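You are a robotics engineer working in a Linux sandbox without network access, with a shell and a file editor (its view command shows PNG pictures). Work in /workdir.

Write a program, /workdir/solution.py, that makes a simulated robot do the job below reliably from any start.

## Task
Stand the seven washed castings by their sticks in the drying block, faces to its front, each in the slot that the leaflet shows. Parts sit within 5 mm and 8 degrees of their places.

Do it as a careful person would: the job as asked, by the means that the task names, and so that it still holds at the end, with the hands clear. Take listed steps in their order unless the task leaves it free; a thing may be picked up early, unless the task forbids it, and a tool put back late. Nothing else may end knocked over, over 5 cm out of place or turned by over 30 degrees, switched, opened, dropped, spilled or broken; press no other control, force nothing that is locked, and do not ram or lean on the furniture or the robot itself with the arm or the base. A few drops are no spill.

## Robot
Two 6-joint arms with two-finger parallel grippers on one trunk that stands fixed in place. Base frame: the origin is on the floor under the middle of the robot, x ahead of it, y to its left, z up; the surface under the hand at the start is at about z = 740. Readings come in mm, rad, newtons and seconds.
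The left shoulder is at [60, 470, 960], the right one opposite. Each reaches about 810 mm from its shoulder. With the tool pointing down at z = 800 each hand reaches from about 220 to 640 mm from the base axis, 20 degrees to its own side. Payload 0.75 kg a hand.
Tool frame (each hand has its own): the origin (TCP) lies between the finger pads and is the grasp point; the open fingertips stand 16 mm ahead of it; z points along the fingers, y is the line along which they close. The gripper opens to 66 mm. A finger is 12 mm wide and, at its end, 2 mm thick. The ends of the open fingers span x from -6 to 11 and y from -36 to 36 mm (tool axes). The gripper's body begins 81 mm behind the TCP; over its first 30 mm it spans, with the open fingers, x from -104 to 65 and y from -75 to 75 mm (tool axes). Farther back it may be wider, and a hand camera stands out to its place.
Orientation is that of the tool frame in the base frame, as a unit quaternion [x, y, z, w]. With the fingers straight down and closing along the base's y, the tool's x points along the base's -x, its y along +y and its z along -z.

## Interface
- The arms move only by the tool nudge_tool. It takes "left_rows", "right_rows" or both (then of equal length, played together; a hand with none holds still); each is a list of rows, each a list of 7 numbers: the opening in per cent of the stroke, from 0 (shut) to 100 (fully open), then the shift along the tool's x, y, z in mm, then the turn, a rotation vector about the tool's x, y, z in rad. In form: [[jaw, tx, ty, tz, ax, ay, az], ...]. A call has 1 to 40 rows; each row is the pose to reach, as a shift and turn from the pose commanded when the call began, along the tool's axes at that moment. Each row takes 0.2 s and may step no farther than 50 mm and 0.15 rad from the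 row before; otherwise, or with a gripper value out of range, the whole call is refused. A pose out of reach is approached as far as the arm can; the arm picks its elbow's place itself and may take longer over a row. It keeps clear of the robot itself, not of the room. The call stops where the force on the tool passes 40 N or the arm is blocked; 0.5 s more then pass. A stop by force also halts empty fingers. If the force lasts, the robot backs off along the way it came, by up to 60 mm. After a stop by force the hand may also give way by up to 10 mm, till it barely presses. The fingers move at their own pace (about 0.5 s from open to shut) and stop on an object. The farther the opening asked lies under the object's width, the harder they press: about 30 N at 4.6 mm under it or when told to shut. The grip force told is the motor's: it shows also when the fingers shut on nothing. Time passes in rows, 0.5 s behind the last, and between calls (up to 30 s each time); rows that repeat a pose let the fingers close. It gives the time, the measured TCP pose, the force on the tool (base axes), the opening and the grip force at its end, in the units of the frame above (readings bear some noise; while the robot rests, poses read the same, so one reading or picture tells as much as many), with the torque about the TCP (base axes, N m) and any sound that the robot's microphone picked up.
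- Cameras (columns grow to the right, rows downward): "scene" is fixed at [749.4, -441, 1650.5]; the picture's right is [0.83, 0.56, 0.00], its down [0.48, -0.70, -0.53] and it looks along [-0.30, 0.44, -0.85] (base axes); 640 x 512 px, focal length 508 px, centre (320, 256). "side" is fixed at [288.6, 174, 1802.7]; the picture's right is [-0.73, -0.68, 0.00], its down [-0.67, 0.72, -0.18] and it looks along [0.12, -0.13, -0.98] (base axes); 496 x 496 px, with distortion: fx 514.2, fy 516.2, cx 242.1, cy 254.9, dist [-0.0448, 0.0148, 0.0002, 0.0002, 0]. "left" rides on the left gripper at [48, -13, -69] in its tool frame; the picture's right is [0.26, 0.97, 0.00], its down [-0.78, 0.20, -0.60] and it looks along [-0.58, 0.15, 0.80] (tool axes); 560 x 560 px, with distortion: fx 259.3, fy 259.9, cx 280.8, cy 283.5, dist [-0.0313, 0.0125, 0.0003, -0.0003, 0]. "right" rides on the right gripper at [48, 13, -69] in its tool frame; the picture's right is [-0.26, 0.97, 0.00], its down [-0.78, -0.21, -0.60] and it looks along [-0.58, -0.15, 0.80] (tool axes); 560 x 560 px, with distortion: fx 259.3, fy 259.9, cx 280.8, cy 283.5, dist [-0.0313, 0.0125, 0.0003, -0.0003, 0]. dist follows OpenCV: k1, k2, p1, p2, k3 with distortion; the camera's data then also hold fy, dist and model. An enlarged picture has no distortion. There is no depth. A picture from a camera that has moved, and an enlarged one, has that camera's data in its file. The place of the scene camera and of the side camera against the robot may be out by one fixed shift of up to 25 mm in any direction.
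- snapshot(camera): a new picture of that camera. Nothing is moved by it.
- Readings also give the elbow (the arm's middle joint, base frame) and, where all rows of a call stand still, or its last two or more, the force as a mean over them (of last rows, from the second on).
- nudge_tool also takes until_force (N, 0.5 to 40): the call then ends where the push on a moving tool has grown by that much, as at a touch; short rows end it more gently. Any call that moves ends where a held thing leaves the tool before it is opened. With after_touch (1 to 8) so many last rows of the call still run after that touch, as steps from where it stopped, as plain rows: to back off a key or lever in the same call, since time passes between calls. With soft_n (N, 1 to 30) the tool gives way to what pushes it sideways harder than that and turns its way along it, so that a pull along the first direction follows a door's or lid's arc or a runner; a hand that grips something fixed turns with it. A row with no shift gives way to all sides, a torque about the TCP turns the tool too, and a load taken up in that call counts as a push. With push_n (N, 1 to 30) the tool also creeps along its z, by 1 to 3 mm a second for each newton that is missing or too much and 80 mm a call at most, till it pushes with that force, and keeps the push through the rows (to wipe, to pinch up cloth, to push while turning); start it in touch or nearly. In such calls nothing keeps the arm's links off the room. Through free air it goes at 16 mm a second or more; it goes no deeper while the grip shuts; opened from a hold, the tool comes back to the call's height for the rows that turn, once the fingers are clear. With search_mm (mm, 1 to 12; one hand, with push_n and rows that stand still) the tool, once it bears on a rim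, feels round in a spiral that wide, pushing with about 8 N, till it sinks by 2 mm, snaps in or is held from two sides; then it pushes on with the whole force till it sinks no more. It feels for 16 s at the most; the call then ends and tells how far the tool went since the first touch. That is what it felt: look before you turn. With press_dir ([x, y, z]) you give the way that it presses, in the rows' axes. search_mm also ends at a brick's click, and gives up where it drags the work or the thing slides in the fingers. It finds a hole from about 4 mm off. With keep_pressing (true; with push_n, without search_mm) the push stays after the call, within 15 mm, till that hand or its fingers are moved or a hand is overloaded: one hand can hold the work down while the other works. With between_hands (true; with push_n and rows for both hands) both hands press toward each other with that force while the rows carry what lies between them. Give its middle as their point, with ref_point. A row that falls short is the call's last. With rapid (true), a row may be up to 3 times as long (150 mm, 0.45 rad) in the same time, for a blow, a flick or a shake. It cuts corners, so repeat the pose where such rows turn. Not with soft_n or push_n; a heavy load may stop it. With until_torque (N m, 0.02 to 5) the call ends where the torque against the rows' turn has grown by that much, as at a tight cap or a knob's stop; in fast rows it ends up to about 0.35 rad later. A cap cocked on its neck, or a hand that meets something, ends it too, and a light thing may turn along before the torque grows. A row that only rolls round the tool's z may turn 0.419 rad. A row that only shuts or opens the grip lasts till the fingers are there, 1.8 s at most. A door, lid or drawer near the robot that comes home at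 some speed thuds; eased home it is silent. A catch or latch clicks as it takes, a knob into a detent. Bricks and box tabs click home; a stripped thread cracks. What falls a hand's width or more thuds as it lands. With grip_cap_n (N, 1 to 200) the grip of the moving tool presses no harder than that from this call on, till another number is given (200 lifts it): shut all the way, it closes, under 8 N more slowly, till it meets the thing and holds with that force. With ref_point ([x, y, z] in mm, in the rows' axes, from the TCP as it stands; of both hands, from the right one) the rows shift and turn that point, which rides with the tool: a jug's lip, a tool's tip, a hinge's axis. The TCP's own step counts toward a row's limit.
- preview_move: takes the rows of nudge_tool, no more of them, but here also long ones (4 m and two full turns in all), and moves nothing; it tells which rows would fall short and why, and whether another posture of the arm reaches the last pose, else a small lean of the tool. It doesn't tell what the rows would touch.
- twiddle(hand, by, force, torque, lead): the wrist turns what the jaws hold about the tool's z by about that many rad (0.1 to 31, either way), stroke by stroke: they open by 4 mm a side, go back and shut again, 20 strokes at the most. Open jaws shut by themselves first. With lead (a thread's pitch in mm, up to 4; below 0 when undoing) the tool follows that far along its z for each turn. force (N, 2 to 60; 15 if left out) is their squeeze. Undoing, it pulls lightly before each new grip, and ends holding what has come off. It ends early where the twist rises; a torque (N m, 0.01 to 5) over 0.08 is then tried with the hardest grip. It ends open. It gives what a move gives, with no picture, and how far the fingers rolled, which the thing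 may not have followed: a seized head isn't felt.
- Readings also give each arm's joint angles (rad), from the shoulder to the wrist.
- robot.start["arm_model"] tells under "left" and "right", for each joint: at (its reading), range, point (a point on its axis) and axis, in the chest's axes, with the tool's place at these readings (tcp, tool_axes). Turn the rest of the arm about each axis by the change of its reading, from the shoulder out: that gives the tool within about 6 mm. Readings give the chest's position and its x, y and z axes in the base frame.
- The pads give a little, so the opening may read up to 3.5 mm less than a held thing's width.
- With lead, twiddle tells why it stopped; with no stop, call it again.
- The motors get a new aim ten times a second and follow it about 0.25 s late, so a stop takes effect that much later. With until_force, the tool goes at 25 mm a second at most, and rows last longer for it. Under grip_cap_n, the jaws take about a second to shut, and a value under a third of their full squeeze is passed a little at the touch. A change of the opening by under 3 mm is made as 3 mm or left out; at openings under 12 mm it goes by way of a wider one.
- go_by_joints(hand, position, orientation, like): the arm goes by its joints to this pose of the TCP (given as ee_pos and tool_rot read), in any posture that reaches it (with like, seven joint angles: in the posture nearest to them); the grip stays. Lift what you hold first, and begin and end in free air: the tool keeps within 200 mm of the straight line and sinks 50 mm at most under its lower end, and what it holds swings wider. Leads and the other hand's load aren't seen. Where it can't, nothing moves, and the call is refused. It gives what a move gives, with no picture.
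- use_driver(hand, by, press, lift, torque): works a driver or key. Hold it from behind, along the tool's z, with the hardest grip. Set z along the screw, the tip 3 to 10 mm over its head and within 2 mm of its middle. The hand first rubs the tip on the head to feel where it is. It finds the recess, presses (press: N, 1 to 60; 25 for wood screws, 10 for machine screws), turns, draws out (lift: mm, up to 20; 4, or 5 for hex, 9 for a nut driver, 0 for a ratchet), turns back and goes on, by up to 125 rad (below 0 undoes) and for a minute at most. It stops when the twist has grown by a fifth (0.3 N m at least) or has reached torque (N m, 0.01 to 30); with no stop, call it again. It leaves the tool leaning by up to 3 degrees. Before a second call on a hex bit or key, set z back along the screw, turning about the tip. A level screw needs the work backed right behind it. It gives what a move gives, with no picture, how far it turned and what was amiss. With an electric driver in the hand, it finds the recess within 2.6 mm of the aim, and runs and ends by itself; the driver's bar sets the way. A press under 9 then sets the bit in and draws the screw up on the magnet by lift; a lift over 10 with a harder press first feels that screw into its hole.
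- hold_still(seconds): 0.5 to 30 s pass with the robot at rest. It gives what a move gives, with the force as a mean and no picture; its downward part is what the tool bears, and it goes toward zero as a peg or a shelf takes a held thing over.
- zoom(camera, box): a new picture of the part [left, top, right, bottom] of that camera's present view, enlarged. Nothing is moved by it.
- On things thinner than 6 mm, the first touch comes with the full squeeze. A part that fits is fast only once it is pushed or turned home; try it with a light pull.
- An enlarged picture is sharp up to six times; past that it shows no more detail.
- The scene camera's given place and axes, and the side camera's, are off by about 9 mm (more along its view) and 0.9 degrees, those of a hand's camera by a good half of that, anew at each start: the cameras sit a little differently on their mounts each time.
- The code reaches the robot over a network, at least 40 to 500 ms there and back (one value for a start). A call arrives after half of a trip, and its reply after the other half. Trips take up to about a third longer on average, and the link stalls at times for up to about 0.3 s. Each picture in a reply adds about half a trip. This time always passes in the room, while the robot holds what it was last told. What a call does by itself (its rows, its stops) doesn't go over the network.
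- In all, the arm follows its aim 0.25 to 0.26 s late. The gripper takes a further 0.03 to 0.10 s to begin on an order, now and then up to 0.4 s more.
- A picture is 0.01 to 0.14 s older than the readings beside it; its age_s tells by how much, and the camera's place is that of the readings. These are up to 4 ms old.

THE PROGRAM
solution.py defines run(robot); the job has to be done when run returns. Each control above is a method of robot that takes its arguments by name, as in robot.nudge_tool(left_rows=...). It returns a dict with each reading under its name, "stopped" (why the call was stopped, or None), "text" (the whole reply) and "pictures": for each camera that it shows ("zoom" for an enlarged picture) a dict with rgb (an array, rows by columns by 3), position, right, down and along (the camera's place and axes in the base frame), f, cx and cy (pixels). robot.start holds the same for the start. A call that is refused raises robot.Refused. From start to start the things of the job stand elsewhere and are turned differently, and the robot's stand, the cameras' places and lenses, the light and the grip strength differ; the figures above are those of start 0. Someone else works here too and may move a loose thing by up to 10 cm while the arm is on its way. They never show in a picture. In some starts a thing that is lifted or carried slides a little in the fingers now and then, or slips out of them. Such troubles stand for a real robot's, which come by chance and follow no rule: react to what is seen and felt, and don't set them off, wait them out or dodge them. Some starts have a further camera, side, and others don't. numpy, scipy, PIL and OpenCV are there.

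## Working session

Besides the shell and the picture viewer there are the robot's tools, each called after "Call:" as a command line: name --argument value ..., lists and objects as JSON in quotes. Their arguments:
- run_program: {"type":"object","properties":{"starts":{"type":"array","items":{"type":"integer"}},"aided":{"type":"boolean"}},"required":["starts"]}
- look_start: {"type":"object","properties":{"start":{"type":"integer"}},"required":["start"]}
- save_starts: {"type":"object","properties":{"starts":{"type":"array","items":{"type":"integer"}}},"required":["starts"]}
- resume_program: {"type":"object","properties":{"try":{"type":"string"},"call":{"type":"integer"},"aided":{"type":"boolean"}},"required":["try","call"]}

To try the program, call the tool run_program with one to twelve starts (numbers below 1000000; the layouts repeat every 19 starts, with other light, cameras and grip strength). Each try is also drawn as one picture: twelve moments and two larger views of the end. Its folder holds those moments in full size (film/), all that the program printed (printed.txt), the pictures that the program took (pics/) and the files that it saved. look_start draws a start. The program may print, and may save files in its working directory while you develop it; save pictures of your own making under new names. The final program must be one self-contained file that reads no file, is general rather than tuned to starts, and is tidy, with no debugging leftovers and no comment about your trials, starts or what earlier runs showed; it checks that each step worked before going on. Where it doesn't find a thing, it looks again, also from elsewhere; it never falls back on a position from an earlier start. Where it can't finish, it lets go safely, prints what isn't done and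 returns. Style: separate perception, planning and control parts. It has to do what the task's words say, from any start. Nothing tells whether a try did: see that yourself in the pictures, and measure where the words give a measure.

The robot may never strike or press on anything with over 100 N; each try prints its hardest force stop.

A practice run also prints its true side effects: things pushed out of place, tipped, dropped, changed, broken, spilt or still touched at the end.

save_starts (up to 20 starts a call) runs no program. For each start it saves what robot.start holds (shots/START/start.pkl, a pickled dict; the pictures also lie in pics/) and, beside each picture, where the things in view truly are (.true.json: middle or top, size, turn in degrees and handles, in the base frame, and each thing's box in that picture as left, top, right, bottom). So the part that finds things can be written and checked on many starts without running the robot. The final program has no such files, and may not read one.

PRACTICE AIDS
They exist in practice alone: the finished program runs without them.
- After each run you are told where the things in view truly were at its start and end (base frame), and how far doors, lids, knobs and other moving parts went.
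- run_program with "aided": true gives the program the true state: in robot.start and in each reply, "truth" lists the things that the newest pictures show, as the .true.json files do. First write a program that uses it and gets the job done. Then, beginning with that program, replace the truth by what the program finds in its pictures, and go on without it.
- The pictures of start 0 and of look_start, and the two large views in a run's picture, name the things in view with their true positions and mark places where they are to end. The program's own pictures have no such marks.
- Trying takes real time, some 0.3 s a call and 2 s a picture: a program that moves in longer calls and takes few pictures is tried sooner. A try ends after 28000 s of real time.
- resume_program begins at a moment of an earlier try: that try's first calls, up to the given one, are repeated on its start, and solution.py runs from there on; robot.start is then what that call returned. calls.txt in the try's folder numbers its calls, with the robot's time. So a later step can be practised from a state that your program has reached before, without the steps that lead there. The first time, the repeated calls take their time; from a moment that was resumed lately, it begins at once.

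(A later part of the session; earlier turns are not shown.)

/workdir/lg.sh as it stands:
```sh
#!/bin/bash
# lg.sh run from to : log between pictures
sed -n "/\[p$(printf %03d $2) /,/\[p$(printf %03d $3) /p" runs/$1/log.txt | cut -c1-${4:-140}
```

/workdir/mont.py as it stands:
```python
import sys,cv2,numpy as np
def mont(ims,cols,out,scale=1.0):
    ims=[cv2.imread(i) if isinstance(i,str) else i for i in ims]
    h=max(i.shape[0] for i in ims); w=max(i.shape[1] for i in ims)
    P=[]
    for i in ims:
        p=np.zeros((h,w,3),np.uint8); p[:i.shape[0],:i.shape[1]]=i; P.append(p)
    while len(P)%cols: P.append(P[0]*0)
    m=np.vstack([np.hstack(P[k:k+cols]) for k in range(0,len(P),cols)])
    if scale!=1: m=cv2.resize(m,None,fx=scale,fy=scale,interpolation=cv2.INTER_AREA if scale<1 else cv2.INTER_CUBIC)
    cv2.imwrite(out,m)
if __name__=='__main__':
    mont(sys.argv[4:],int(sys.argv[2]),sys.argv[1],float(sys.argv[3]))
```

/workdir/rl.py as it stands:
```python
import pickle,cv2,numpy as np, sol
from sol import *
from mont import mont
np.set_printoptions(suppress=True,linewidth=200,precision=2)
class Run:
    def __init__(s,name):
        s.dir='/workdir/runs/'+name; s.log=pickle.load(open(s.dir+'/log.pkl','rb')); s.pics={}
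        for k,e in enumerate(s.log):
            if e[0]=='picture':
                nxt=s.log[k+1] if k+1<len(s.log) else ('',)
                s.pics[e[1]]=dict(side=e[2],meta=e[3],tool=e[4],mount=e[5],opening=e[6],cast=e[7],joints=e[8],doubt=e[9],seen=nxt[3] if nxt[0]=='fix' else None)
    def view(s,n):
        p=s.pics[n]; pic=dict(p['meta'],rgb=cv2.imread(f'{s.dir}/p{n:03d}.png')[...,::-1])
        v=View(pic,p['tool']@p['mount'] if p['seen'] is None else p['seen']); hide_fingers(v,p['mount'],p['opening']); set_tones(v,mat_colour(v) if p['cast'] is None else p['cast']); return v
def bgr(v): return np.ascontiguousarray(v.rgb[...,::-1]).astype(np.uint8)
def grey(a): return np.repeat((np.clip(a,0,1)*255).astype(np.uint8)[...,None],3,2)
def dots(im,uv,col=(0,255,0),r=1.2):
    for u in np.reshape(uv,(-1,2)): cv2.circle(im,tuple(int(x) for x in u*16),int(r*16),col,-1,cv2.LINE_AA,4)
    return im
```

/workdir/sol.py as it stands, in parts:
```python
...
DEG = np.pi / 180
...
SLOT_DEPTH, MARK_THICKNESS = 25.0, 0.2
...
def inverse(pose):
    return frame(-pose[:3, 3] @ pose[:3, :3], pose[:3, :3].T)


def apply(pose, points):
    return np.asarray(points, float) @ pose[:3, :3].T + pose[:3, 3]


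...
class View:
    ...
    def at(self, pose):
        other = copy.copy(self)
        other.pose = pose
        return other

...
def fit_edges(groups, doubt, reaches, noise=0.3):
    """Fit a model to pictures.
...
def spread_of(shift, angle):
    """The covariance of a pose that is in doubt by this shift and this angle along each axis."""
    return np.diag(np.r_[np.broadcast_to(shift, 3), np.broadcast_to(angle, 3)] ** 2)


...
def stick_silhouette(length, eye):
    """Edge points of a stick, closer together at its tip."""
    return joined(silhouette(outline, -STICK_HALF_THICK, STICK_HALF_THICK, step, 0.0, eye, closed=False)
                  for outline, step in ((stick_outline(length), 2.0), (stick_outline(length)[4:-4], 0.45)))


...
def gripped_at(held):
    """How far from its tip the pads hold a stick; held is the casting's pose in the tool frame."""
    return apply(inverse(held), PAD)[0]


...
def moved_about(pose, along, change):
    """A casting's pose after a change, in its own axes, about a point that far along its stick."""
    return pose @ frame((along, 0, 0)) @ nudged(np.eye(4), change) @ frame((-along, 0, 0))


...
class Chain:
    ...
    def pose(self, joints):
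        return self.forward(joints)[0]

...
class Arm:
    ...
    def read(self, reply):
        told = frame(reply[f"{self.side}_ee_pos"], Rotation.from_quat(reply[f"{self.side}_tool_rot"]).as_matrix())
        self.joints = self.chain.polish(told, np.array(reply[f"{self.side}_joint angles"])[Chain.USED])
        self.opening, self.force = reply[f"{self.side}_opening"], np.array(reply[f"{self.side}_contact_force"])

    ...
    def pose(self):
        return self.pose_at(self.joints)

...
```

View /workdir/v/a.png

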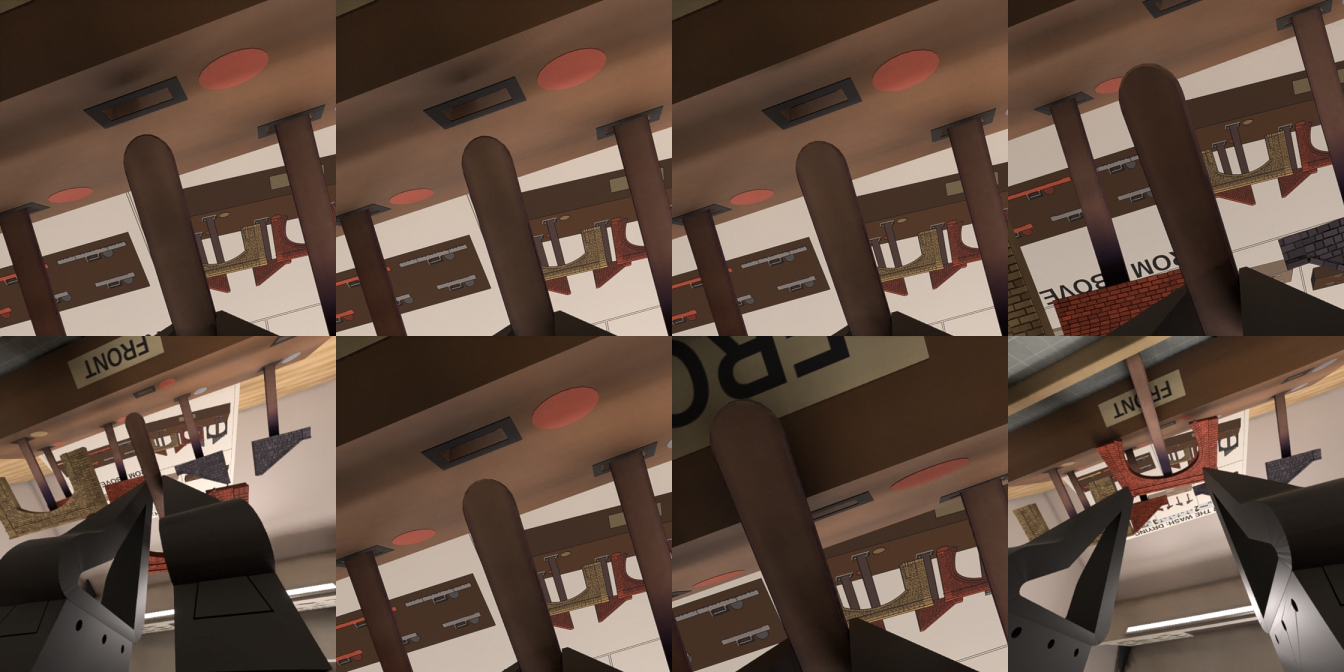

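```bash
cd /workdir && cat > t14.py <<'E'
import re,sys,numpy as np
def nums(s): return [float(x) for x in re.findall(r'-?\d+\.?\d*',s)]
for r in sys.argv[2:]:
    cur=None; held=None; pic=0
    for l in open(f'runs/{r}/log.txt'):
        if l.startswith('MOVE'): mv=l.split()[1:5]; first=True
        if l.startswith('  [p'): pic=int(l[4:7])
        if l.startswith('held'): held=nums(l)
        if l.startswith('TRIAL'):
            w=l.split(); cur=dict(k=w[1],s=w[2][0],dx=w[3],dy=w[4],b=w[5],z=[],sw=held[4],pic=pic,w=held[6])
            if first: print('--',r,mv); first=False
        elif cur and l.startswith('bow ['): cur['bow']=nums(l)
        elif cur and l.startswith('sink'): cur['z'].append(nums(l)[5])
        elif cur and l.startswith('RESULT'):
            if sys.argv[1]=='all' or cur['dy']=='0':
                print(cur['pic'],cur['dx'].rjust(4),cur['dy'].rjust(4),cur['b'],'sw%5.1f'%cur['sw'],'bow %4.1f %4.1f %4.1f'%tuple(cur['bow']),' '.join('%.1f'%z for z in cur['z'][:5]),'' if 'True' in l else 'FAIL')
            cur=None
E
python t14.py x 017_start18 017_start9
```

```text
-- 017_start18 ['3', 'right', '50', '25']
24    0    0 3.0 sw  0.4 bow  0.7 -0.1 -2.9 -7.2 -14.6 
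25  1.3    0 1.5 sw  0.0 bow -0.3  0.4 -0.9 -8.3 -16.8 
26 -1.3    0 3.0 sw  1.1 bow -0.4  0.6  0.0 -2.1 -7.0 -15.8 
-- 017_start18 ['1', 'right', '50', '25']
41    0    0 3.0 sw -0.2 bow  0.1  0.5 -0.7 -3.3 -9.0 -14.7 
42  1.3    0 1.5 sw -1.6 bow  0.3  1.8 -1.6 -6.0 -11.0 
43 -1.3    0 3.0 sw -0.3 bow  0.3  1.2 -0.2 -0.3 -0.3 -0.5 -0.7 FAIL
-- 017_start18 ['2', 'right', '50', '21']
58    0    0 1.5 sw  0.1 bow  0.3 -0.2 -1.2 -6.1 -12.6 
59  1.3    0 3.0 sw -2.3 bow  1.2  1.3 -1.4 -6.0 -13.6 
60 -1.3    0 1.5 sw  0.1 bow  0.2 -0.4 -0.2 -4.7 -10.5 -17.6 
-- 017_start18 ['0', 'right', '50', '25']
81    0    0 1.5 sw -0.3 bow  1.0  0.1 -1.3 -7.4 -15.1 
82  1.3    0 3.0 sw -1.8 bow  0.1  1.2 -2.2 -10.2 -18.8 
83 -1.3    0 1.5 sw -1.2 bow  0.5  1.3 -0.1 -1.3 -8.4 -17.1 
-- 017_start18 ['0', 'right', '50', '25']
108    0    0 1.5 sw -0.2 bow  0.8  0.0 -1.1 -4.9 -10.1 -16.1 
109  1.3    0 3.0 sw -3.1 bow -0.8  0.7 -0.7 -8.7 -15.7 
110 -1.3    0 1.5 sw -2.4 bow  0.8  0.8 -0.4 -5.0 -14.4 
-- 017_start18 ['0', 'right', '50', '25']
137    0    0 1.5 sw -0.5 bow  0.2  0.5 -0.7 -5.0 -12.1 
138  1.3    0 3.0 sw -1.7 bow -0.0  1.5 -1.2 -6.2 -15.3 
139 -1.3    0 1.5 sw -0.1 bow -0.1  0.4 -0.4 -2.4 -8.9 -14.1 
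-- 017_start18 ['0', 'right', '50', '25']
166    0    0 1.5 sw -0.3 bow -0.1  0.2 -0.2 -6.3 -14.3 
167  1.3    0 3.0 sw -2.5 bow  0.1  1.8 -1.2 -9.8 -20.5 
168 -1.3    0 1.5 sw -2.0 bow -0.5  0.3 -0.3 -3.3 -10.1 -18.0 
-- 017_start18 ['0', 'right', '50', '25']
195    0    0 1.5 sw -0.4 bow  0.4  0.2 -1.0 -4.6 -11.6 
196  1.3    0 3.0 sw -0.7 bow -0.2  1.1 -2.4 -9.5 -18.6 
197 -1.3    0 1.5 sw -2.5 bow  0.2  1.6 -0.1 -1.5 -8.1 -14.4 
-- 017_start18 ['0', 'right', '50', '25']
224    0    0 1.5 sw -0.4 bow  0.6  1.0 -0.7 -4.4 -10.4 -15.9 
225  1.3    0 3.0 sw -1.1 bow  0.4  1.3 -1.7 -8.6 -17.3 
226 -1.3    0 1.5 sw -2.4 bow  1.1  1.7 -0.7 -0.9 -1.1 -1.1 -1.0 FAIL
-- 017_start18 ['6', 'right', '50', '25']
247    0    0 1.5 sw -0.3 bow  0.9 -0.7 -2.7 -8.2 -14.0 
248  1.3    0 3.0 sw -2.1 bow -0.6 -0.8 -3.9 -9.6 -16.6 
249 -1.3    0 1.5 sw -1.7 bow  1.8  0.8 -1.0 -7.0 -14.5 
-- 017_start18 ['6', 'right', '50', '25']
276    0    0 1.5 sw -0.3 bow  0.5  1.5 -1.3 -5.0 -12.0 
277  1.3    0 3.0 sw -0.7 bow -0.3  0.4 -4.5 -10.1 -19.5 
278 -1.3    0 1.5 sw -0.3 bow  0.7  0.2 -0.2 -3.3 -8.8 -15.9 
-- 017_start18 ['5', 'right', '45', '17']
293    0    0 3.0 sw -1.5 bow  0.9  1.7 -0.5 -0.6 -0.6 -0.7 -1.0 FAIL
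294  1.3    0 1.5 sw  0.4 bow  0.1  2.0 -1.0 -5.1 -11.3 
295 -1.3    0 3.0 sw -1.3 bow  0.1 -0.7 -1.0 -0.8 -1.0 -1.3 -1.5 FAIL
-- 017_start18 ['4', 'left', '50', '25']
346    0    0 1.5 sw -0.4 bow  0.2 -0.3 -0.9 -5.8 -13.2 
347  1.3    0 3.0 sw -0.5 bow -0.7 -0.1 -4.0 -8.5 -14.4 
348 -1.3    0 1.5 sw  0.1 bow  0.5 -1.4 -0.3 -2.7 -7.6 -12.7 
-- 017_start9 ['2', 'left', '50', '25']
24    0    0 1.5 sw -0.3 bow  0.6 -0.9 -0.8 -8.5 -15.8 
25  1.3    0 3.0 sw -2.0 bow  0.1  0.1 -4.1 -13.0 
26 -1.3    0 1.5 sw -3.9 bow  0.4  1.5 -1.4 -7.0 -13.3 
-- 017_start9 ['2', 'left', '50', '25']
51    0    0 1.5 sw -0.6 bow  0.6 -0.8 -1.8 -7.6 -15.9 
52  1.3    0 3.0 sw  1.2 bow  0.2  0.4 -1.9 -2.4 -2.7 -2.9 -3.2 FAIL
-- 017_start9 ['2', 'left', '50', '25']
77    0    0 1.5 sw -0.8 bow  0.1  0.0 -1.6 -3.1 -11.2 
78  1.3    0 3.0 sw -1.4 bow  1.4 -0.1 -2.0 -2.6 -3.4 -3.9 -4.6 FAIL
-- 017_start9 ['2', 'left', '50', '25']
102    0    0 1.5 sw -0.4 bow  1.0 -0.3 -2.5 -11.1 
103  1.3    0 3.0 sw -4.0 bow  1.9 -0.8 -1.9 -11.0 -19.1 
104 -1.3    0 1.5 sw -1.4 bow  1.4  0.1 -1.7 -10.6 -18.3 
-- 017_start9 ['3', 'right', '50', '21']
131    0    0 3.0 sw -0.4 bow  1.2 -0.9 -2.8 -7.9 -16.2 
132  1.3    0 1.5 sw -3.0 bow  0.1 -0.1 -2.3 -7.7 -15.3 
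133 -1.3    0 3.0 sw -0.6 bow  0.1 -0.3 -0.1 -0.6 -6.1 -13.2 
-- 017_start9 ['3', 'right', '50', '25']
160    0    0 3.0 sw  0.1 bow  0.8  1.2 -1.3 -7.0 -14.1 
161  1.3    0 1.5 sw -3.4 bow  0.6 -0.8 -1.7 -7.5 -16.5 
162 -1.3    0 3.0 sw -1.3 bow  1.6 -0.7 -0.6 -6.0 -13.7 
-- 017_start9 ['3', 'right', '50', '25']
188    0    0 3.0 sw  0.1 bow  0.8  1.7 -1.1 -3.1 -3.9 -6.8 -13.1 
189  1.3    0 1.5 sw -3.4 bow  0.3  0.6 -1.1 -5.1 -11.3 
190 -1.3    0 3.0 sw -1.5 bow  1.3 -0.5 -1.0 -1.0 -1.4 -1.7 -1.9 FAIL
-- 017_start9 ['3', 'right', '50', '25']
217    0    0 3.0 sw -0.0 bow  0.9  0.6 -1.8 -8.1 -16.1 
218  1.3    0 1.5 sw -2.3 bow -0.5  0.8 -2.3 -7.0 -12.5 
219 -1.3    0 3.0 sw -0.1 bow  0.8  1.2 -0.1 -6.1 -13.8 
-- 017_start9 ['3', 'right', '50', '25']
247    0    0 3.0 sw -0.1 bow  0.5  0.3 -1.4 -7.0 -14.9 
248  1.3    0 1.5 sw -2.2 bow  0.1 -0.6 -4.5 -11.1 
249 -1.3    0 3.0 sw -0.7 bow  0.8  1.3 -0.3 -4.9 -12.8 
-- 017_start9 ['3', 'right', '50', '25']
277    0    0 3.0 sw  0.0 bow  0.2  1.8 -1.0 -6.7 -14.8 
278  1.3    0 1.5 sw -1.2 bow  0.9  1.3 -1.1 -7.0 -14.8 
279 -1.3    0 3.0 sw  0.8 bow  0.3  0.2 -0.3 -6.4 -12.9 
-- 017_start9 ['3', 'right', '50', '25']
306    0    0 3.0 sw -0.1 bow  0.6  0.9 -0.7 -5.1 -11.5 
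307  1.3    0 1.5 sw -3.0 bow  0.4 -0.2 -1.4 -7.0 -14.6 
308 -1.3    0 3.0 sw -2.1 bow  1.7 -0.3 -0.6 -4.0 -10.3 -16.0 
-- 017_start9 ['3', 'right', '50', '25']
335    0    0 3.0 sw -0.1 bow  0.5 -0.0 -1.1 -3.5 -7.5 -14.6 
336  1.3    0 1.5 sw -4.0 bow  1.1 -1.0 -1.8 -7.0 -14.2 
337 -1.3    0 3.0 sw -2.3 bow -0.2 -1.4 -1.2 -1.3 -1.5 -1.9 -2.2 FAIL
-- 017_start9 ['3', 'right', '50', '25']
364    0    0 3.0 sw -0.1 bow  0.4  1.6 -1.4 -6.4 -12.9 
365  1.3    0 1.5 sw -2.1 bow -0.7  0.2 -4.1 -11.2 
366 -1.3    0 3.0 sw -0.7 bow  0.9  0.0 -0.9 -5.5 -13.1 
-- 017_start9 ['3', 'right', '50', '25']
395    0    0 3.0 sw -0.1 bow  0.6  2.2 -1.6 -6.7 -13.3 
396  1.3    0 1.5 sw -0.5 bow -0.6 -0.4 -3.7 -9.2 -16.8 
397 -1.3    0 3.0 sw  0.9 bow  0.8  1.1 -0.7 -5.6 -12.8 
-- 017_start9 ['3', 'right', '50', '25']
426    0    0 3.0 sw -0.0 bow  1.3  1.7 -1.0 -5.8 -11.9 
427  1.3    0 1.5 sw -3.2 bow  0.8 -0.8 -1.4 -6.0 -12.9 
428 -1.3    0 3.0 sw -1.4 bow  1.9 -1.1 -1.1 -5.1 -10.7 -15.9 
-- 017_start9 ['3', 'right', '50', '25']
455    0    0 3.0 sw  0.1 bow  0.3 -0.0 -1.7 -5.8 -11.6 
456  1.3    0 1.5 sw -0.5 bow -0.8 -1.3 -2.6 -8.7 -16.0 
457 -1.3    0 3.0 sw  0.8 bow  0.6 -0.8 -0.5 -6.0 -14.0 
-- 017_start9 ['2', 'left', '50', '25']
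486    0    0 1.5 sw -0.6 bow  0.3 -2.6 -1.7 -8.7 -15.6 
487  1.3    0 3.0 sw -2.2 bow  0.7  0.1 -2.5 -10.9 -19.7 
488 -1.3    0 1.5 sw -2.4 bow  0.4  0.3 -1.1 -7.2 -13.0 
-- 017_start9 ['2', 'left', '50', '25']
515    0    0 1.5 sw -0.3 bow  1.4 -0.4 -0.4 -6.6 -12.5 
516  1.3    0 3.0 sw -2.5 bow  1.0 -0.0 -4.5 -13.0 
517 -1.3    0 1.5 sw -3.6 bow -0.0  0.6 -1.8 -1.9 -2.1 -2.1 -2.4 FAIL
-- 017_start9 ['2', 'left', '50', '25']
544    0    0 1.5 sw -0.8 bow  1.6 -0.1 -1.8 -6.8 -14.6 
545  1.3    0 3.0 sw -3.4 bow  1.2 -0.7 -2.5 -11.9 
546 -1.3    0 1.5 sw -4.7 bow -0.9 -0.4 -2.2 -2.5 -2.5 -2.7 -2.9 FAIL
-- 017_start9 ['2', 'left', '50', '25']
574    0    0 1.5 sw -0.8 bow  1.0 -0.8 -2.0 -7.0 -14.5 
575  1.3    0 3.0 sw -0.8 bow  0.3  0.4 -4.5 -11.2 
576 -1.3    0 1.5 sw -3.5 bow  0.5 -1.4 -1.5 -8.1 -13.3 
-- 017_start9 ['2', 'left', '50', '25']
604    0    0 1.5 sw -0.8 bow  1.0 -0.5 -2.5 -8.4 -16.4 
605  1.3    0 3.0 sw -2.8 bow  1.0 -0.1 -4.2 -13.1 
606 -1.3    0 1.5 sw -3.4 bow  0.9 -0.6 -1.8 -8.5 -15.6 
-- 017_start9 ['2', 'left', '50', '25']
633    0    0 1.5 sw -0.6 bow  0.8  0.4 -2.1 -7.6 -17.2 
634  1.3    0 3.0 sw -2.6 bow  0.7  1.3 -2.7 -8.8 -16.8 
635 -1.3    0 1.5 sw -2.9 bow -0.1 -0.1 -1.8 -2.0 -2.1 -2.0 -2.2 FAIL
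-- 017_start9 ['1', 'right', '50', '25']
662    0    0 3.0 sw -0.3 bow  0.1  0.7 -0.9 -1.2 -1.3 -1.8 -1.9 FAIL
663  1.3    0 1.5 sw -3.2 bow  0.8 -0.2 -1.9 -7.9 -13.8 
664 -1.3    0 3.0 sw -3.4 bow  0.1  0.0 -1.6 -1.8 -2.4 -2.7 -2.9 FAIL
-- 017_start9 ['2', 'left', '50', '25']
717    0    0 1.5 sw -0.4 bow  1.1 -1.0 -2.4 -9.9 -16.4 
718  1.3    0 3.0 sw -1.7 bow  0.8 -0.8 -2.7 -13.4 
719 -1.3    0 1.5 sw -3.4 bow  0.4  0.4 -1.6 -7.4 -14.1 
-- 017_start9 ['2', 'left', '50', '25']
770    0    0 1.5 sw -0.3 bow  0.4  0.2 -2.4 -8.0 -14.3 
771  1.3    0 3.0 sw -0.7 bow  0.3 -0.5 -2.9 -14.2 
772 -1.3    0 1.5 sw -3.3 bow  0.7  0.2 -1.1 -8.2 -14.1 
-- 017_start9 ['5', 'left', '50', '25']
930    0    0 3.0 sw -0.5 bow  0.9 -0.9 -2.5 -8.2 -15.3 
931  1.3    0 1.5 sw -1.0 bow  0.3 -0.3 -4.6 -10.2 -18.6 
932 -1.3    0 3.0 sw -0.8 bow  0.8 -1.2 -1.5 -1.4 -1.8 -2.0 -2.4 FAIL
-- 017_start9 ['5', 'left', '50', '25']
964    0    0 3.0 sw -0.6 bow  0.9 -0.1 -1.5 -5.1 -11.5 
965  1.3    0 1.5 sw -2.2 bow  1.0 -1.5 -3.0 -7.0 -11.2 
966 -1.3    0 3.0 sw -0.6 bow  1.2 -0.7 -2.0 -2.2 -2.5 -2.5 -2.9 FAIL
-- 017_start9 ['6', 'right', '50', '25']
982    0    0 1.5 sw -0.1 bow  1.1 -1.6 -3.2 -8.1 -14.5 
983  1.3    0 3.0 sw -0.4 bow -0.2 -0.7 -3.1 -7.7 -14.1 
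984 -1.3    0 1.5 sw -0.4 bow  2.2 -1.2 -2.1 -8.4 -16.2 
-- 017_start9 ['6', 'right', '50', '25']
101    0    0 1.5 sw -0.1 bow  0.7 -0.0 -2.5 -7.5 -12.7 
101  1.3    0 3.0 sw -0.7 bow  0.7 -1.1 -1.4 -6.0 -12.9 
101 -1.3    0 1.5 sw  0.2 bow  1.4  0.3 -1.3 -5.8 -11.3 
-- 017_start9 ['6', 'right', '50', '25']
104    0    0 1.5 sw -0.1 bow  0.5 -0.1 -3.5 -10.2 -16.6 
104  1.3    0 3.0 sw -2.2 bow  1.2 -1.1 -4.1 -9.8 -18.2 
104 -1.3    0 1.5 sw  1.3 bow  1.5  0.1 -1.5 -7.0 -14.4 
-- 017_start9 ['6', 'right', '50', '25']
107    0    0 1.5 sw -0.1 bow  1.0 -1.1 -1.8 -6.6 -13.1 
107  1.3    0 3.0 sw -1.2 bow  1.1 -1.3 -1.6 -7.3 -15.3 
107 -1.3    0 1.5 sw  0.6 bow  1.8 -0.4 -1.9 -6.7 -13.3 
-- 017_start9 ['6', 'right', '50', '25']
110    0    0 1.5 sw -0.1 bow  0.8 -1.2 -3.1 -9.1 -16.2 
110  1.3    0 3.0 sw -0.2 bow -0.8 -0.3 -4.8 -10.4 -18.5 
110 -1.3    0 1.5 sw  1.3 bow  0.3 -0.2 -0.4 -5.7 -12.2 
-- 017_start9 ['6', 'right', '50', '25']
112    0    0 1.5 sw -0.2 bow  1.3 -1.8 -3.2 -7.7 -13.9 
113  1.3    0 3.0 sw -0.9 bow  0.6 -0.9 -2.8 -8.0 -14.0 
113 -1.3    0 1.5 sw -0.7 bow  1.9 -1.0 -1.5 -7.1 -14.0 
-- 017_start9 ['6', 'right', '50', '25']
115    0    0 1.5 sw -0.2 bow  0.8 -2.0 -2.7 -7.8 -15.0 
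115  1.3    0 3.0 sw -1.0 bow -0.0 -0.5 -4.3 -9.4 -17.2 
116 -1.3    0 1.5 sw -0.9 bow  1.6 -0.2 -1.2 -7.6 -14.2 
-- 017_start9 ['6', 'right', '50', '25']
118    0    0 1.5 sw -0.1 bow  1.2 -2.0 -2.9 -8.0 -14.6 
119  1.3    0 3.0 sw -1.6 bow  0.5 -1.9 -3.2 -8.8 -16.4 
119 -1.3    0 1.5 sw -0.7 bow  1.2 -0.4 -0.7 -7.4 -15.1 
-- 017_start9 ['4', 'left', '50', '25']
121    0    0 1.5 sw -0.5 bow  0.1 -0.6 -2.3 -7.7 -14.3 
121  1.3    0 3.0 sw -0.1 bow -0.6  0.7 -4.7 -10.3 -17.2 
122 -1.3    0 1.5 sw  0.1 bow  1.0 -0.8 -1.4 -5.8 -12.1 
-- 017_start9 ['6', 'right', '50', '25']
123    0    0 1.5 sw -0.1 bow  0.9 -1.0 -1.6 -5.8 -12.7 
123  1.3    0 3.0 sw -1.8 bow  0.5 -1.8 -3.4 -10.0 -17.6 
123 -1.3    0 1.5 sw -1.2 bow  0.7  0.4 -0.4 -5.2 -12.4 
-- 017_start9 ['6', 'right', '50', '25']
126    0    0 1.5 sw -0.1 bow  0.8 -1.4 -2.9 -8.5 -14.0 
126  1.3    0 3.0 sw -2.7 bow  0.6  1.1 -1.3 -6.8 -14.6 
126 -1.3    0 1.5 sw -0.9 bow  1.7 -1.5 -1.2 -6.9 -13.6 
-- 017_start9 ['6', 'right', '50', '25']
129    0    0 1.5 sw -0.2 bow  0.5 -1.7 -1.6 -7.1 -13.8 
129  1.3    0 3.0 sw -1.1 bow -0.2 -0.8 -4.6 -9.8 -17.4 
129 -1.3    0 1.5 sw -0.2 bow  1.0  0.9 -0.5 -6.0 -12.2 
-- 017_start9 ['6', 'right', '50', '25']
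132    0    0 1.5 sw -0.1 bow  0.6 -1.4 -3.8 -10.3 -16.6 
132  1.3    0 3.0 sw -0.9 bow -0.0 -0.7 -3.8 -9.6 -17.9 
132 -1.3    0 1.5 sw -0.7 bow  1.8 -0.9 -1.8 -8.4 -16.4 
```

```bash
cd /workdir && grep -h -B3 "^shaft" runs/01[457]_*/log.txt | grep -E "^shaft|^sink" | awk '/^sink/{s=$0} /^shaft/{print $0 "   " substr(s,1,60); s=""}' | tr -s ' ' | cut -c1-120 | head -70
```

```text
shaft [ 0. -0.01 0.32 0.01 0.74 -0.01] [0.94] sink 6.0 -24.8 [-1.65 0.43] [ 0.66 -0.15 -0.27]
shaft [0. 0.01 0.89 0.04 1.18 0.21] [1.] sink 6.0 -25.1 [-3.37 0.45] [ 1.37 0.33 -0.44]
shaft [0. 0.05 0.58 0.03 0.58 0.23] [0.93] sink 6.0 -23.7 [-2.18 0.24] [ 0.82 -0.73 0. ]
shaft [ 0. -0.12 0.46 -0.01 0.5 0.15] [1.] sink 6.0 -24.7 [-1.21 -0.34] [-0.2 0.67 -0.79]
shaft [ 0. -0.18 1.36 -0.03 1.08 -1.01] [0.88] sink 6.0 -25.2 [-4.46 0.65] [-1.5 1.31 0.85]
shaft [ 0. 0.11 0.54 0.02 -0.17 0.02] [1.] sink 6.0 -25.2 [-2.15 0.59] [ 1.04 0.05 -0.61]
shaft [ 0. -0.13 0.71 -0.01 0.73 0.24] [1.] sink 6.0 -24.8 [-1.19 0.11] [-0.45 -0.2 1.39]
shaft [ 0. 0. 0.18 -0. 1.38 -0.63] [1.] sink 6.0 -25.1 [-3.11 0.82] [-1.13 1.08 0.54]
shaft [-0. 0.01 0.14 0. -0.21 0.95] [0.86] sink 6.0 -23.6 [-2.27 -0.34] [0.97 0.03 0.55]
shaft [-0. -0.04 -0.12 0. -0.02 -0.97] [1.] sink 6.0 -25.1 [-2.27 0.45] [-1.28 0.13 0.33]
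shaft [-0. 0.22 0.63 0. -2.94 1.06] [1.] sink 6.0 -24.0 [-2.33 0.37] [0.47 0.25 0. ]
shaft [ 0. -0.08 0.13 -0. 0.46 0.08] [1.] sink 6.0 -25.2 [-1.68 0.16] [-1.29 0.21 1.1 ]
shaft [0. 0.17 1.18 0.01 2.5 0.89] [1.] sink 6.0 -23.9 [-4.18 -0.49] [ 1.96 1.1 -0.6 ]
shaft [ 0. -0.16 0.96 -0.02 1.43 -0.26] [1.] sink 6.0 -25.1 [-3.32 0.12] [-1.89 0.49 1.24]
shaft [ 0. -0.12 0.65 -0.02 1. -0.32] [1.] sink 6.0 -23.8 [-1.58 0.06] [-1.83 0.34 0.69]
shaft [-0. 0.02 0.04 0. 0.33 0.08] [1.] sink 6.0 -23.6 [-0.67 -0.24] [ 1.54 -0.46 -0.48]
shaft [ 0. -0.05 0.49 -0.01 1.98 -0.28] [1.] sink 6.0 -24.7 [-3.23 -0.26] [-2.38 0.9 0.67]
shaft [0. 0. 0.26 0. 0.39 0.75] [1.] sink 6.0 -23.6 [-1.97 -0.42] [ 1.1 0.9 -0.93]
shaft [ 0. -0.14 1.09 -0.03 1.16 -0.4 ] [1.] sink 6.0 -25.1 [-2.37 0.15] [-1.22 0.14 0.86]
shaft [0. 0.01 0.3 0.01 1.75 0.31] [0.94] sink 6.0 -23.8 [-2.04 -0.28] [ 1.53 0.55 -0.17]
shaft [ 0. -0.1 0.84 -0.02 0.92 -0.04] [1.] sink 6.0 -24.8 [-1.88 -0. ] [-1.32 0.14 0.25]
shaft [ 0. -0.11 0.53 -0.01 0.73 -0.54] [1.] sink 6.0 -25.1 [-2.06 -0.13] [-1.1 -0.06 0.64]
shaft [ 0. -0.05 0.72 -0.02 2.15 -0.4 ] [1.] sink 6.0 -25.0 [-3.41 -0.06] [-1.03 0.35 0.75]
shaft [0. 0.25 4.43 0.13 8.96 1.27] [1.] sink 11.0 -24.6 [-17.56 -0.31] [ 2.38 3.8 -0.58]
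shaft [ 0. -0.19 0.95 -0.02 0.94 0.23] [1.] sink 6.0 -25.4 [-2.06 -0.61] [-0.85 0.37 0.33]
shaft [ 0. -0.12 0.65 -0.01 1.65 -0.09] [1.] sink 6.0 -25.2 [-2.83 0. ] [-0.67 0.27 -0.15]
shaft [ 0. -0.09 0.25 -0.01 0.24 0.17] [1.] sink 6.0 -24.6 [-0.49 -0.87] [-1.5 -0.1 0.38]
shaft [ 0. -0.19 0.06 0. 2.04 0.65] [1.] sink 6.0 -23.7 [-4.86 -0.32] [ 0.88 1.01 -0.11]
shaft [ 0. -0.06 0.18 -0. 0.18 0.22] [0.88] sink 6.0 -28.9 [-1.2 -0.51] [-1.03 -0.26 0.63]
shaft [ 0. -0.11 0.86 -0.01 1.57 -0.45] [1.] sink 6.0 -24.9 [-2.65 0.26] [-0.75 0.66 -0.03]
shaft [ 0. -0.14 -0.67 -0.01 -0.65 0.7 ] [0.93] sink 6.0 -24.2 [-1.3 -0.18] [ 0.94 0.12 -0.36]
shaft [ 0. -0.14 0.68 -0.01 1.4 0.07] [0.94] sink 6.0 -24.3 [-1.55 0.29] [-0.84 -0.07 0.31]
shaft [ 0. -0.04 0.17 0. 1.4 0.68] [1.] sink 6.0 -23.6 [-1.5 -0.18] [ 1.52 0.16 -0.52]
shaft [ 0. -0.46 3.22 -0.05 5.38 0.81] [0.82] sink 6.0 -24.5 [-0.78 0.19] [-0.65 -0.12 0.58]
shaft [-0. -0.2 -0.38 0. 2.71 -0.93] [0.89] sink 6.0 -26.1 [-1.14 0.74] [1. 0.24 0.66]
shaft [ 0. 0.11 0.73 -0.01 1.96 0.53] [1.] sink 6.0 -25.5 [-4.25 -0.07] [ 0.74 0.69 -1.12]
shaft [ 0. 0.09 0.71 -0. 1.62 0.5 ] [1.] sink 6.0 -25.2 [-3.67 -0.08] [1.23 0.12 0.03]
shaft [ 0. -0.14 2.59 -0.09 5.99 -0.62] [1.] sink 11.0 -24.9 [-10.78 -0.13] [-2. 2.51 0.77]
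shaft [ 0. -0.11 0.74 -0.03 1.28 0.53] [0.94] sink 6.0 -24.5 [-1.84 -1.01] [0.06 0.48 0.51]
shaft [ 0. 0.18 0.67 -0. 1.51 0.61] [1.] sink 6.0 -25.7 [-2.99 0.41] [ 1.56 -0.15 -0.53]
shaft [ 0. -0.13 1.44 -0.05 2.44 -0.62] [1.] sink 6.0 -25.6 [-3.72 0.03] [-1.28 0.44 -0.6 ]
shaft [ 0. -0.19 1.29 -0.04 2.24 0.12] [1.] sink 6.0 -24.7 [-2.95 0.06] [-0.87 0.27 0.34]
shaft [ 0. -0.08 1.6 -0.05 0.07 -0.42] [0.89] sink 6.0 -24.7 [-2.83 -0.1 ] [-1.79 -0.42 0.29]
shaft [0. 0.1 1.04 0.04 1.13 0.14] [0.94] sink 6.0 -24.5 [-1.83 0.37] [ 0.67 0.47 -0.29]
shaft [ 0. -0.2 1.55 -0.05 1.56 0.6 ] [0.94] sink 6.0 -25.5 [-2.8 -0.7] [-1.42 -0.44 0.43]
shaft [ 0. -0.06 0.81 -0.03 2.25 -0.44] [1.] sink 6.0 -24.8 [-4.5 0.99] [-2.06 0.6 0.77]
shaft [-0. 0.08 -0.63 -0.02 0.57 0.4 ] [0.88] sink 6.0 -24.7 [-2.98 0.1 ] [ 0.8 0. -0.4]
shaft [ 0. -0.16 1.42 -0.05 1.95 -0.58] [1.] sink 6.0 -25.0 [-3.16 -0.08] [-0.74 0. 0.53]
shaft [-0. -0.22 -0.94 0. 0.8 -0.28] [1.] sink 6.0 [0. 0.] [ 0.62 0.45 -24.51] [ 0.15 0.19 -0.13]
shaft [-0. -0.31 -0.96 0. 1.78 0.66] [1.] sink 6.0 [0. 0.] [ 1.52 1.3 -24.88] [-0.21 -0.01 -0.14]
shaft [-0. -0.02 -0.26 -0. 0.48 -0.06] [1.] sink 6.0 [0. 0.] [ 0.56 0.06 -24.13] [0.27 0.04 0.05]
shaft [ 0. 0.13 0.27 -0. 0.83 0.15] [1.] sink 6.0 [0. 0.] [ 1.76 0.73 -26.33] [ 0.06 0.6 -0.19]
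shaft [ 0. 0.09 -0.13 0. -0.55 -0.06] [1.] sink 6.0 [0. 0.] [ -0.11 0.03 -23.65] [ 0.15 -0.47 -0.12]
shaft [ 0. 0.54 4.09 -0.02 4.88 -0.08] [0.67] sink 12.5 [-4.99 -5.27] [ -6.22 -4.88 -18.84] [ 0.1 -0.23 
shaft [ 0. -0.06 0.96 -0.04 1.97 -1.07] [1.] sink 6.0 [0. 0.] [ 1.97 -1.07 -24.54] [-0.38 0.5 -0.02]
shaft [ 0. -0.38 1.93 -0.02 2.43 0.23] [0.94] sink 6.0 [0. 0.] [ 1.1 0.04 -27.53] [-0.27 -0.01 0.2 ]
shaft [ 0. -0.14 0.22 -0. 0.66 0.22] [1.] sink 6.0 [0. 0.] [ 0.37 -0.27 -23.51] [ 0.12 -0.1 0.08]
```

```bash
cd /workdir && ./lg.sh 017_start9 667 680 140 | grep -v "miss \[" | tail -75
```

```text
sink 10.0 [-5.46 -4.7 ] [-2.66 -0.07 -7.19] [-0.89  0.73 -0.34]
  t=5881.8 right tcp [ 76.7  46.9 843.5] o 8.7 F [-1.7, -2.1, 5.8] e [ 1 -5  5 -5 -6  1]  
sink 12.5 [-3.48 -5.96] [-0.84 -1.77 -7.88] [-1.    0.74 -0.39]
  t=5883.0 right tcp [ 76.8  46.6 843.8] o 8.7 F [0.4, 1.3, 2.2] e [ 1 34  3  2  5 -3]  
RESULT True
  t=5885.5 right tcp [ 76.3  47.1 866.2] o 8.7 F [-0.1, -1.1, -2.5] e [ 2 62 -2  9  8 -9]  
  t=5887.7 right tcp [ 78.3  49.  863.3] o 8.7 F [-3.0, -5.6, 1.1] e [ 0  8 12  4  1  1]  
  [p668 right f=704 tcp [ 77.4  49.2 863.3]]
held [ 0.01  0.07 -0.    0.06 -2.73  0.3   0.37] [0.79 0.88]
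block marks [-0.95  0.16  0.24] 1.9025729
block shares [1. 1. 1.]
learn right [ 0.24  0.33 -0.34 -0.14 -0.04 -0.16] 0 [0.43 2.06 0.83 0.59 0.32 0.73]
PIVOT 2.7
TRIAL 1 right -1 -1.5 3.0
  t=5890.6 right tcp [ 73.4  51.5 866.4] o 8.7 F [-1.6, -1.6, -2.5] e [ 3 49 12 -1 -2  2]  
  t=5892.6 right tcp [ 77.5  46.9 854.4] o 8.7 F [0.2, 1.3, 1.2] e [ 1  5  9 10 -8 -4]  
  t=5893.8 right tcp [ 77.8  44.7 846.4] o 8.7 F [-1.3, -4.3, 1.2] e [ 0  7  9  4 -5 -5]  
bow [ 0.62 -2.83 -5.48]
  t=5896.7 right tcp [ 78.4  44.6 842.7] o 8.7 F [1.3, -0.3, 4.5] e [-2 12 -1 -6 -4  0]  
sink 5.0 [-1.41 -2.65] [ 2.3  -2.03 -9.14] [-0.01  0.56 -0.07]
  t=5899.7 right tcp [ 79.9  47.9 842.6] o 8.7 F [-0.6, -1.5, 4.6] e [-1  4 -1 -7 -2 -6]  
sink 6.0 [0. 0.] [ 4.04  1.3  -9.17] [-0.02  0.81 -0.32]
  t=5902.6 right tcp [ 73.8  46.8 842.4] o 8.7 F [2.6, 5.9, 9.5] e [ 2  4 -7 -8 -2 -3]  
sink 8.5 [-5.45 -3.95] [-1.82  0.64 -9.29] [-0.48  1.01 -0.38]
  t=5905.6 right tcp [ 74.2  44.6 842.1] o 8.7 F [0.0, -0.9, 6.5] e [  2   3 -12  -5   0  -3]  
sink 11.0 [-5.04 -7.24] [-1.36 -1.18 -9.65] [-0.78  1.04 -0.25]
  t=5908.6 right tcp [ 74.1  42.3 839.6] o 0.8 F [1.4, 4.6, 7.7] e [  2  -5   5 -17 -11  14]  
sink 13.5 [-5.09 -8.7 ] [ -1.12  -3.18 -12.1 ] [-1.13  1.36 -0.27]
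  t=5909.7 right tcp [ 74.1  42.2 840. ] o 0.8 F [-0.7, -0.5, -0.7] e [ 0 30  7  7 -1 -7]  
RESULT True
  t=5912.5 right tcp [ 74.1  43.3 870.7] o 0.8 F [4.3, 7.8, -1.8] e [ 0 51  8  5 -2  2]  
  t=5915.3 right tcp [ 21.1  48.4 878.3] o 0.8 F [-2.2, -6.2, -0.4] e [ 4  6 17  0 -2  3]  
  [p669 right f=913 tcp [ 20.3  48.4 878.3]]
held [-0.    0.24 -0.    0.    1.32  0.79 -0.06] [0.15 0.  ]
  [p670 right f=259 tcp [ 20.4  48.5 878.4]]
search held 19.1 -60 28
EVENT moved in hand 17 106
EVENT the right-hand stone wall has moved in the fingers
  t=5918.8 right tcp [ 20.6  48.6 910.1] o 0.8 F [-0.6, -0.5, -3.7] e [ 0 53 15  1 -4  7]  
  t=5920.9 right tcp [ -8.7  49.7 937.1] o 0.8 F [2.0, 7.7, -1.0] e [-2 53 -3  1  0 -3]  
  t=5926.0 right tcp [-69.8  23.5 900.5] o 0.8 F [-2.8, -6.1, -0.9] e [ 2 10  6 -5  2  1]  
  [p671 right f=959 tcp [-69.7  23.4 900.5]]
held [-0.   -0.01  0.    0.23  0.26  0.06  0.01] [0.   0.93]
  [p672 right f=259 tcp [-69.7  23.3 900.4]]
search held -32.5 39 9
EVENT moved in hand 0 0
lay down [ -52. -380.  761.] -60.000001276920464 -40.0
  t=5934.3 right tcp [ -36.5 -379.7  884.1] o 0.8 F [3.4, 2.6, 0.0] e [ 6 20  1 -5  4  9]  
  [p673 right f=959 tcp [ -37.1 -379.9  884.2]]
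held [-0.   -0.07 -0.    0.22 -0.13  0.77  0.01] [0.   0.86]
  [p674 right f=259 tcp [ -37.2 -380.   884.1]]
search held -52.0 -54 0
EVENT moved in hand 0 0
  [p675 right f=475 tcp [ -37.4 -380.   884.1]]
learn right [-1.15  0.54 -1.7  -0.02  0.36 -0.11] 0 [0.5  0.96 0.75 0.22 0.22 0.16]
  t=5942.5 right tcp [  11.7 -380.8  816.5] o 0.8 F [-3.9, -0.7, 3.4] e [ 4  1 13 -9  2 11]  
  t=5945.2 right tcp [  11.3 -380.   800. ] o 0.8 F [-3.0, 0.9, 2.3] e [ 2  4  9 -3 -2  3]  
  t=5948.4 right tcp [  26.3 -379.8  788.6] o 1.1 F [3.2, -0.6, 13.9] e [ -9 -26  -7 -11   6   1]  
  t=5949.5 right tcp [  25.2 -379.6  779.9] o 1.1 F [9.7, 0.6, 19.8] e [ -5 -43 -14  -9  18   4]  
  t=5950.7 right tcp [  19.2 -381.2  768.1] o 1.1 F [8.3, 0.0, 20.1] e [ -4 -36 -13  -8  21  10]  
bow to -2.3
  t=5951.8 right tcp [  19.4 -381.7  768.8] o 1.1 F [-2.9, 0.3, 2.5] e [ 2 14  7  4 -6 -3]  
  t=5953.2 right tcp [  20.  -381.5  769.2] o 24.1 F [-0.9, 0.2, 0.7] e [ -3  13   7 -13  -5   6]  
  t=5960.8 right tcp [ -37.1 -378.1  881.5] o 24.1 F [4.7, 1.5, 0.0] e [-3 24 -2  1 -5 -2]  
  t=5966.7 right tcp [ -46.8 -385.3  969.8] o 24.1 F [-4.4, -0.6, -1.7] e [ 3  0 14  0 -6 -1]  
  t=5968.7 left tcp [ -9.9 379.2 969.6] o 65.8 F [-4.5, 1.4, -1.3] e [-3  3 12  2 -5 -5]  
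  [p676 left f=475 tcp [-10.  379.2 969.5]]
learn left [ 2.11  0.04  0.36 -0.02 -0.17  0.08] 0 [1.7  1.87 0.52 0.35 0.32 0.07]
  [p677 left f=259 tcp [ -7.9 379.2 970.1]]
  t=5972.2 left tcp [-10.  231.3 969.9] o 65.8 F [-4.3, 2.9, -1.1] e [-3  2 15 -3 -4 -2]  
  [p678 left f=475 tcp [-10.1 231.1 969.4]]
learn left [-0.33  0.12 -0.11  0.14  0.14 -0.05] 0 [1.82 1.27 0.37 0.23 0.35 0.06]
  [p679 left f=259 tcp [-10.8 231.4 969.3]]
  t=5976.1 left tcp [-10.   78.8 971.3] o 65.8 F [-4.6, 6.0, -2.6] e [ 0 10  2 -6  5  0]  
  [p680 left f=475 tcp [ -9.8  78.7 970.9]]
```

```bash
cd /workdir
cat > t15.py <<'E'
import sys,glob,re,os
from rl import *
def fit(view,pose,low,high,pad):
    points, ways = stick_silhouette(high, apply(inverse(pose), view.pose[:3, 3]))
    points, ways = points[points[:, 0] > low], ways[points[:, 0] > low]
    def edges(change):
        moved = moved_about(pose, pad, change)
        return apply(moved, points), ways @ moved[:3, :3].T, view.pose
    doubt = spread_of((0.01, 0.5, 0.3), np.array([0.5, 10, 2.0]) * DEG)
    change, _, shares = fit_edges([(view, view.rgb, 8, edges)], doubt, (3.0, 2.0, 1.0, 0.5, 0.3), noise=0.06)
    return change*[1,1,1,57.3,57.3,57.3],shares[0]
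for d in sorted(glob.glob('runs/01[457]_*')):
    if not os.path.exists(d+'/log.pkl'): continue
    R=Run(os.path.basename(d)); txt=open(d+'/log.txt').read()
    ns=[int(m) for m in re.findall(r'\[p(\d+) [^\n]*\nshaft',txt)]
    held=None; H={}
    for e in R.log:
        if e[0]=='keep': held=e[2]
        if e[0]=='picture': H[e[1]]=held
    out=[]
    for n in ns:
        v=R.view(n).at(R.pics[n]['mount']); h=H[n]
        c,s=fit(v,h,SLOT_DEPTH+2,gripped_at(h)-4,gripped_at(h))
        out.append('%d: %.1f %.2f'%(n,c[4],s))
    print(d[5:],' | '.join(out))
E
python t15.py
```

```text
014_start1 32: 2.0 0.94 | 40: 3.4 1.00 | 53: 2.5 0.93 | 66: 1.5 1.00 | 82: 4.1 0.93 | 90: 1.0 1.00 | 98: 32.3 0.92
014_start11 25: 1.6 1.00 | 33: 0.2 0.86 | 61: -0.8 1.00 | 69: -2.2 1.00 | 77: 0.4 1.00 | 118: 6.2 1.00 | 126: 3.6 1.00
014_start4 25: 2.5 1.00 | 33: 0.3 1.00 | 46: 2.8 1.00 | 54: 0.8 1.00 | 62: 3.6 1.00 | 70: 2.3 0.94 | 78: 2.8 1.00
015_start10 25: 2.5 1.00 | 56: 4.2 1.00 | 108: 21.2 0.93 | 143: 3.1 1.00 | 151: 3.2 1.00 | 204: 19.0 0.80
015_start15 37: 2.5 1.00 | 51: 0.8 0.88 | 65: 3.1 1.00 | 79: -3.0 0.93 | 87: 2.8 0.94 | 115: 2.3 1.00 | 235: 18.0 0.88
015_start18 
015_start2 25: 2.5 0.89 | 33: 3.8 1.00 | 47: 3.3 1.00 | 61: 12.5 1.00 | 69: 3.1 0.94 | 97: 2.9 1.00 | 105: 6.1 1.00
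015_start6 25: 5.2 0.94 | 53: 3.3 0.89 | 67: 4.3 0.94 | 81: 5.4 0.88 | 89: 4.4 1.00 | 97: -1.4 0.88 | 105: 5.7 1.00
015_start9 
017_start18 34: -5.7 1.00 | 51: -6.0 0.89 | 68: -6.7 1.00 | 234: -12.4 1.00 | 286: -9.4 1.00 | 303: 22.0 0.56 | 356: 0.4 0.94
017_start9 975: -6.4 0.94 | 1228: -6.5 1.00
```

```bash
cd /workdir && python mont.py v/a.png 4 0.55 runs/014_start1/p{032,098}.png runs/015_start10/p{056,108}.png runs/015_start15/p235.png runs/017_start18/p{234,303}.png runs/017_start9/p975.png
```

```text
(no output)
```

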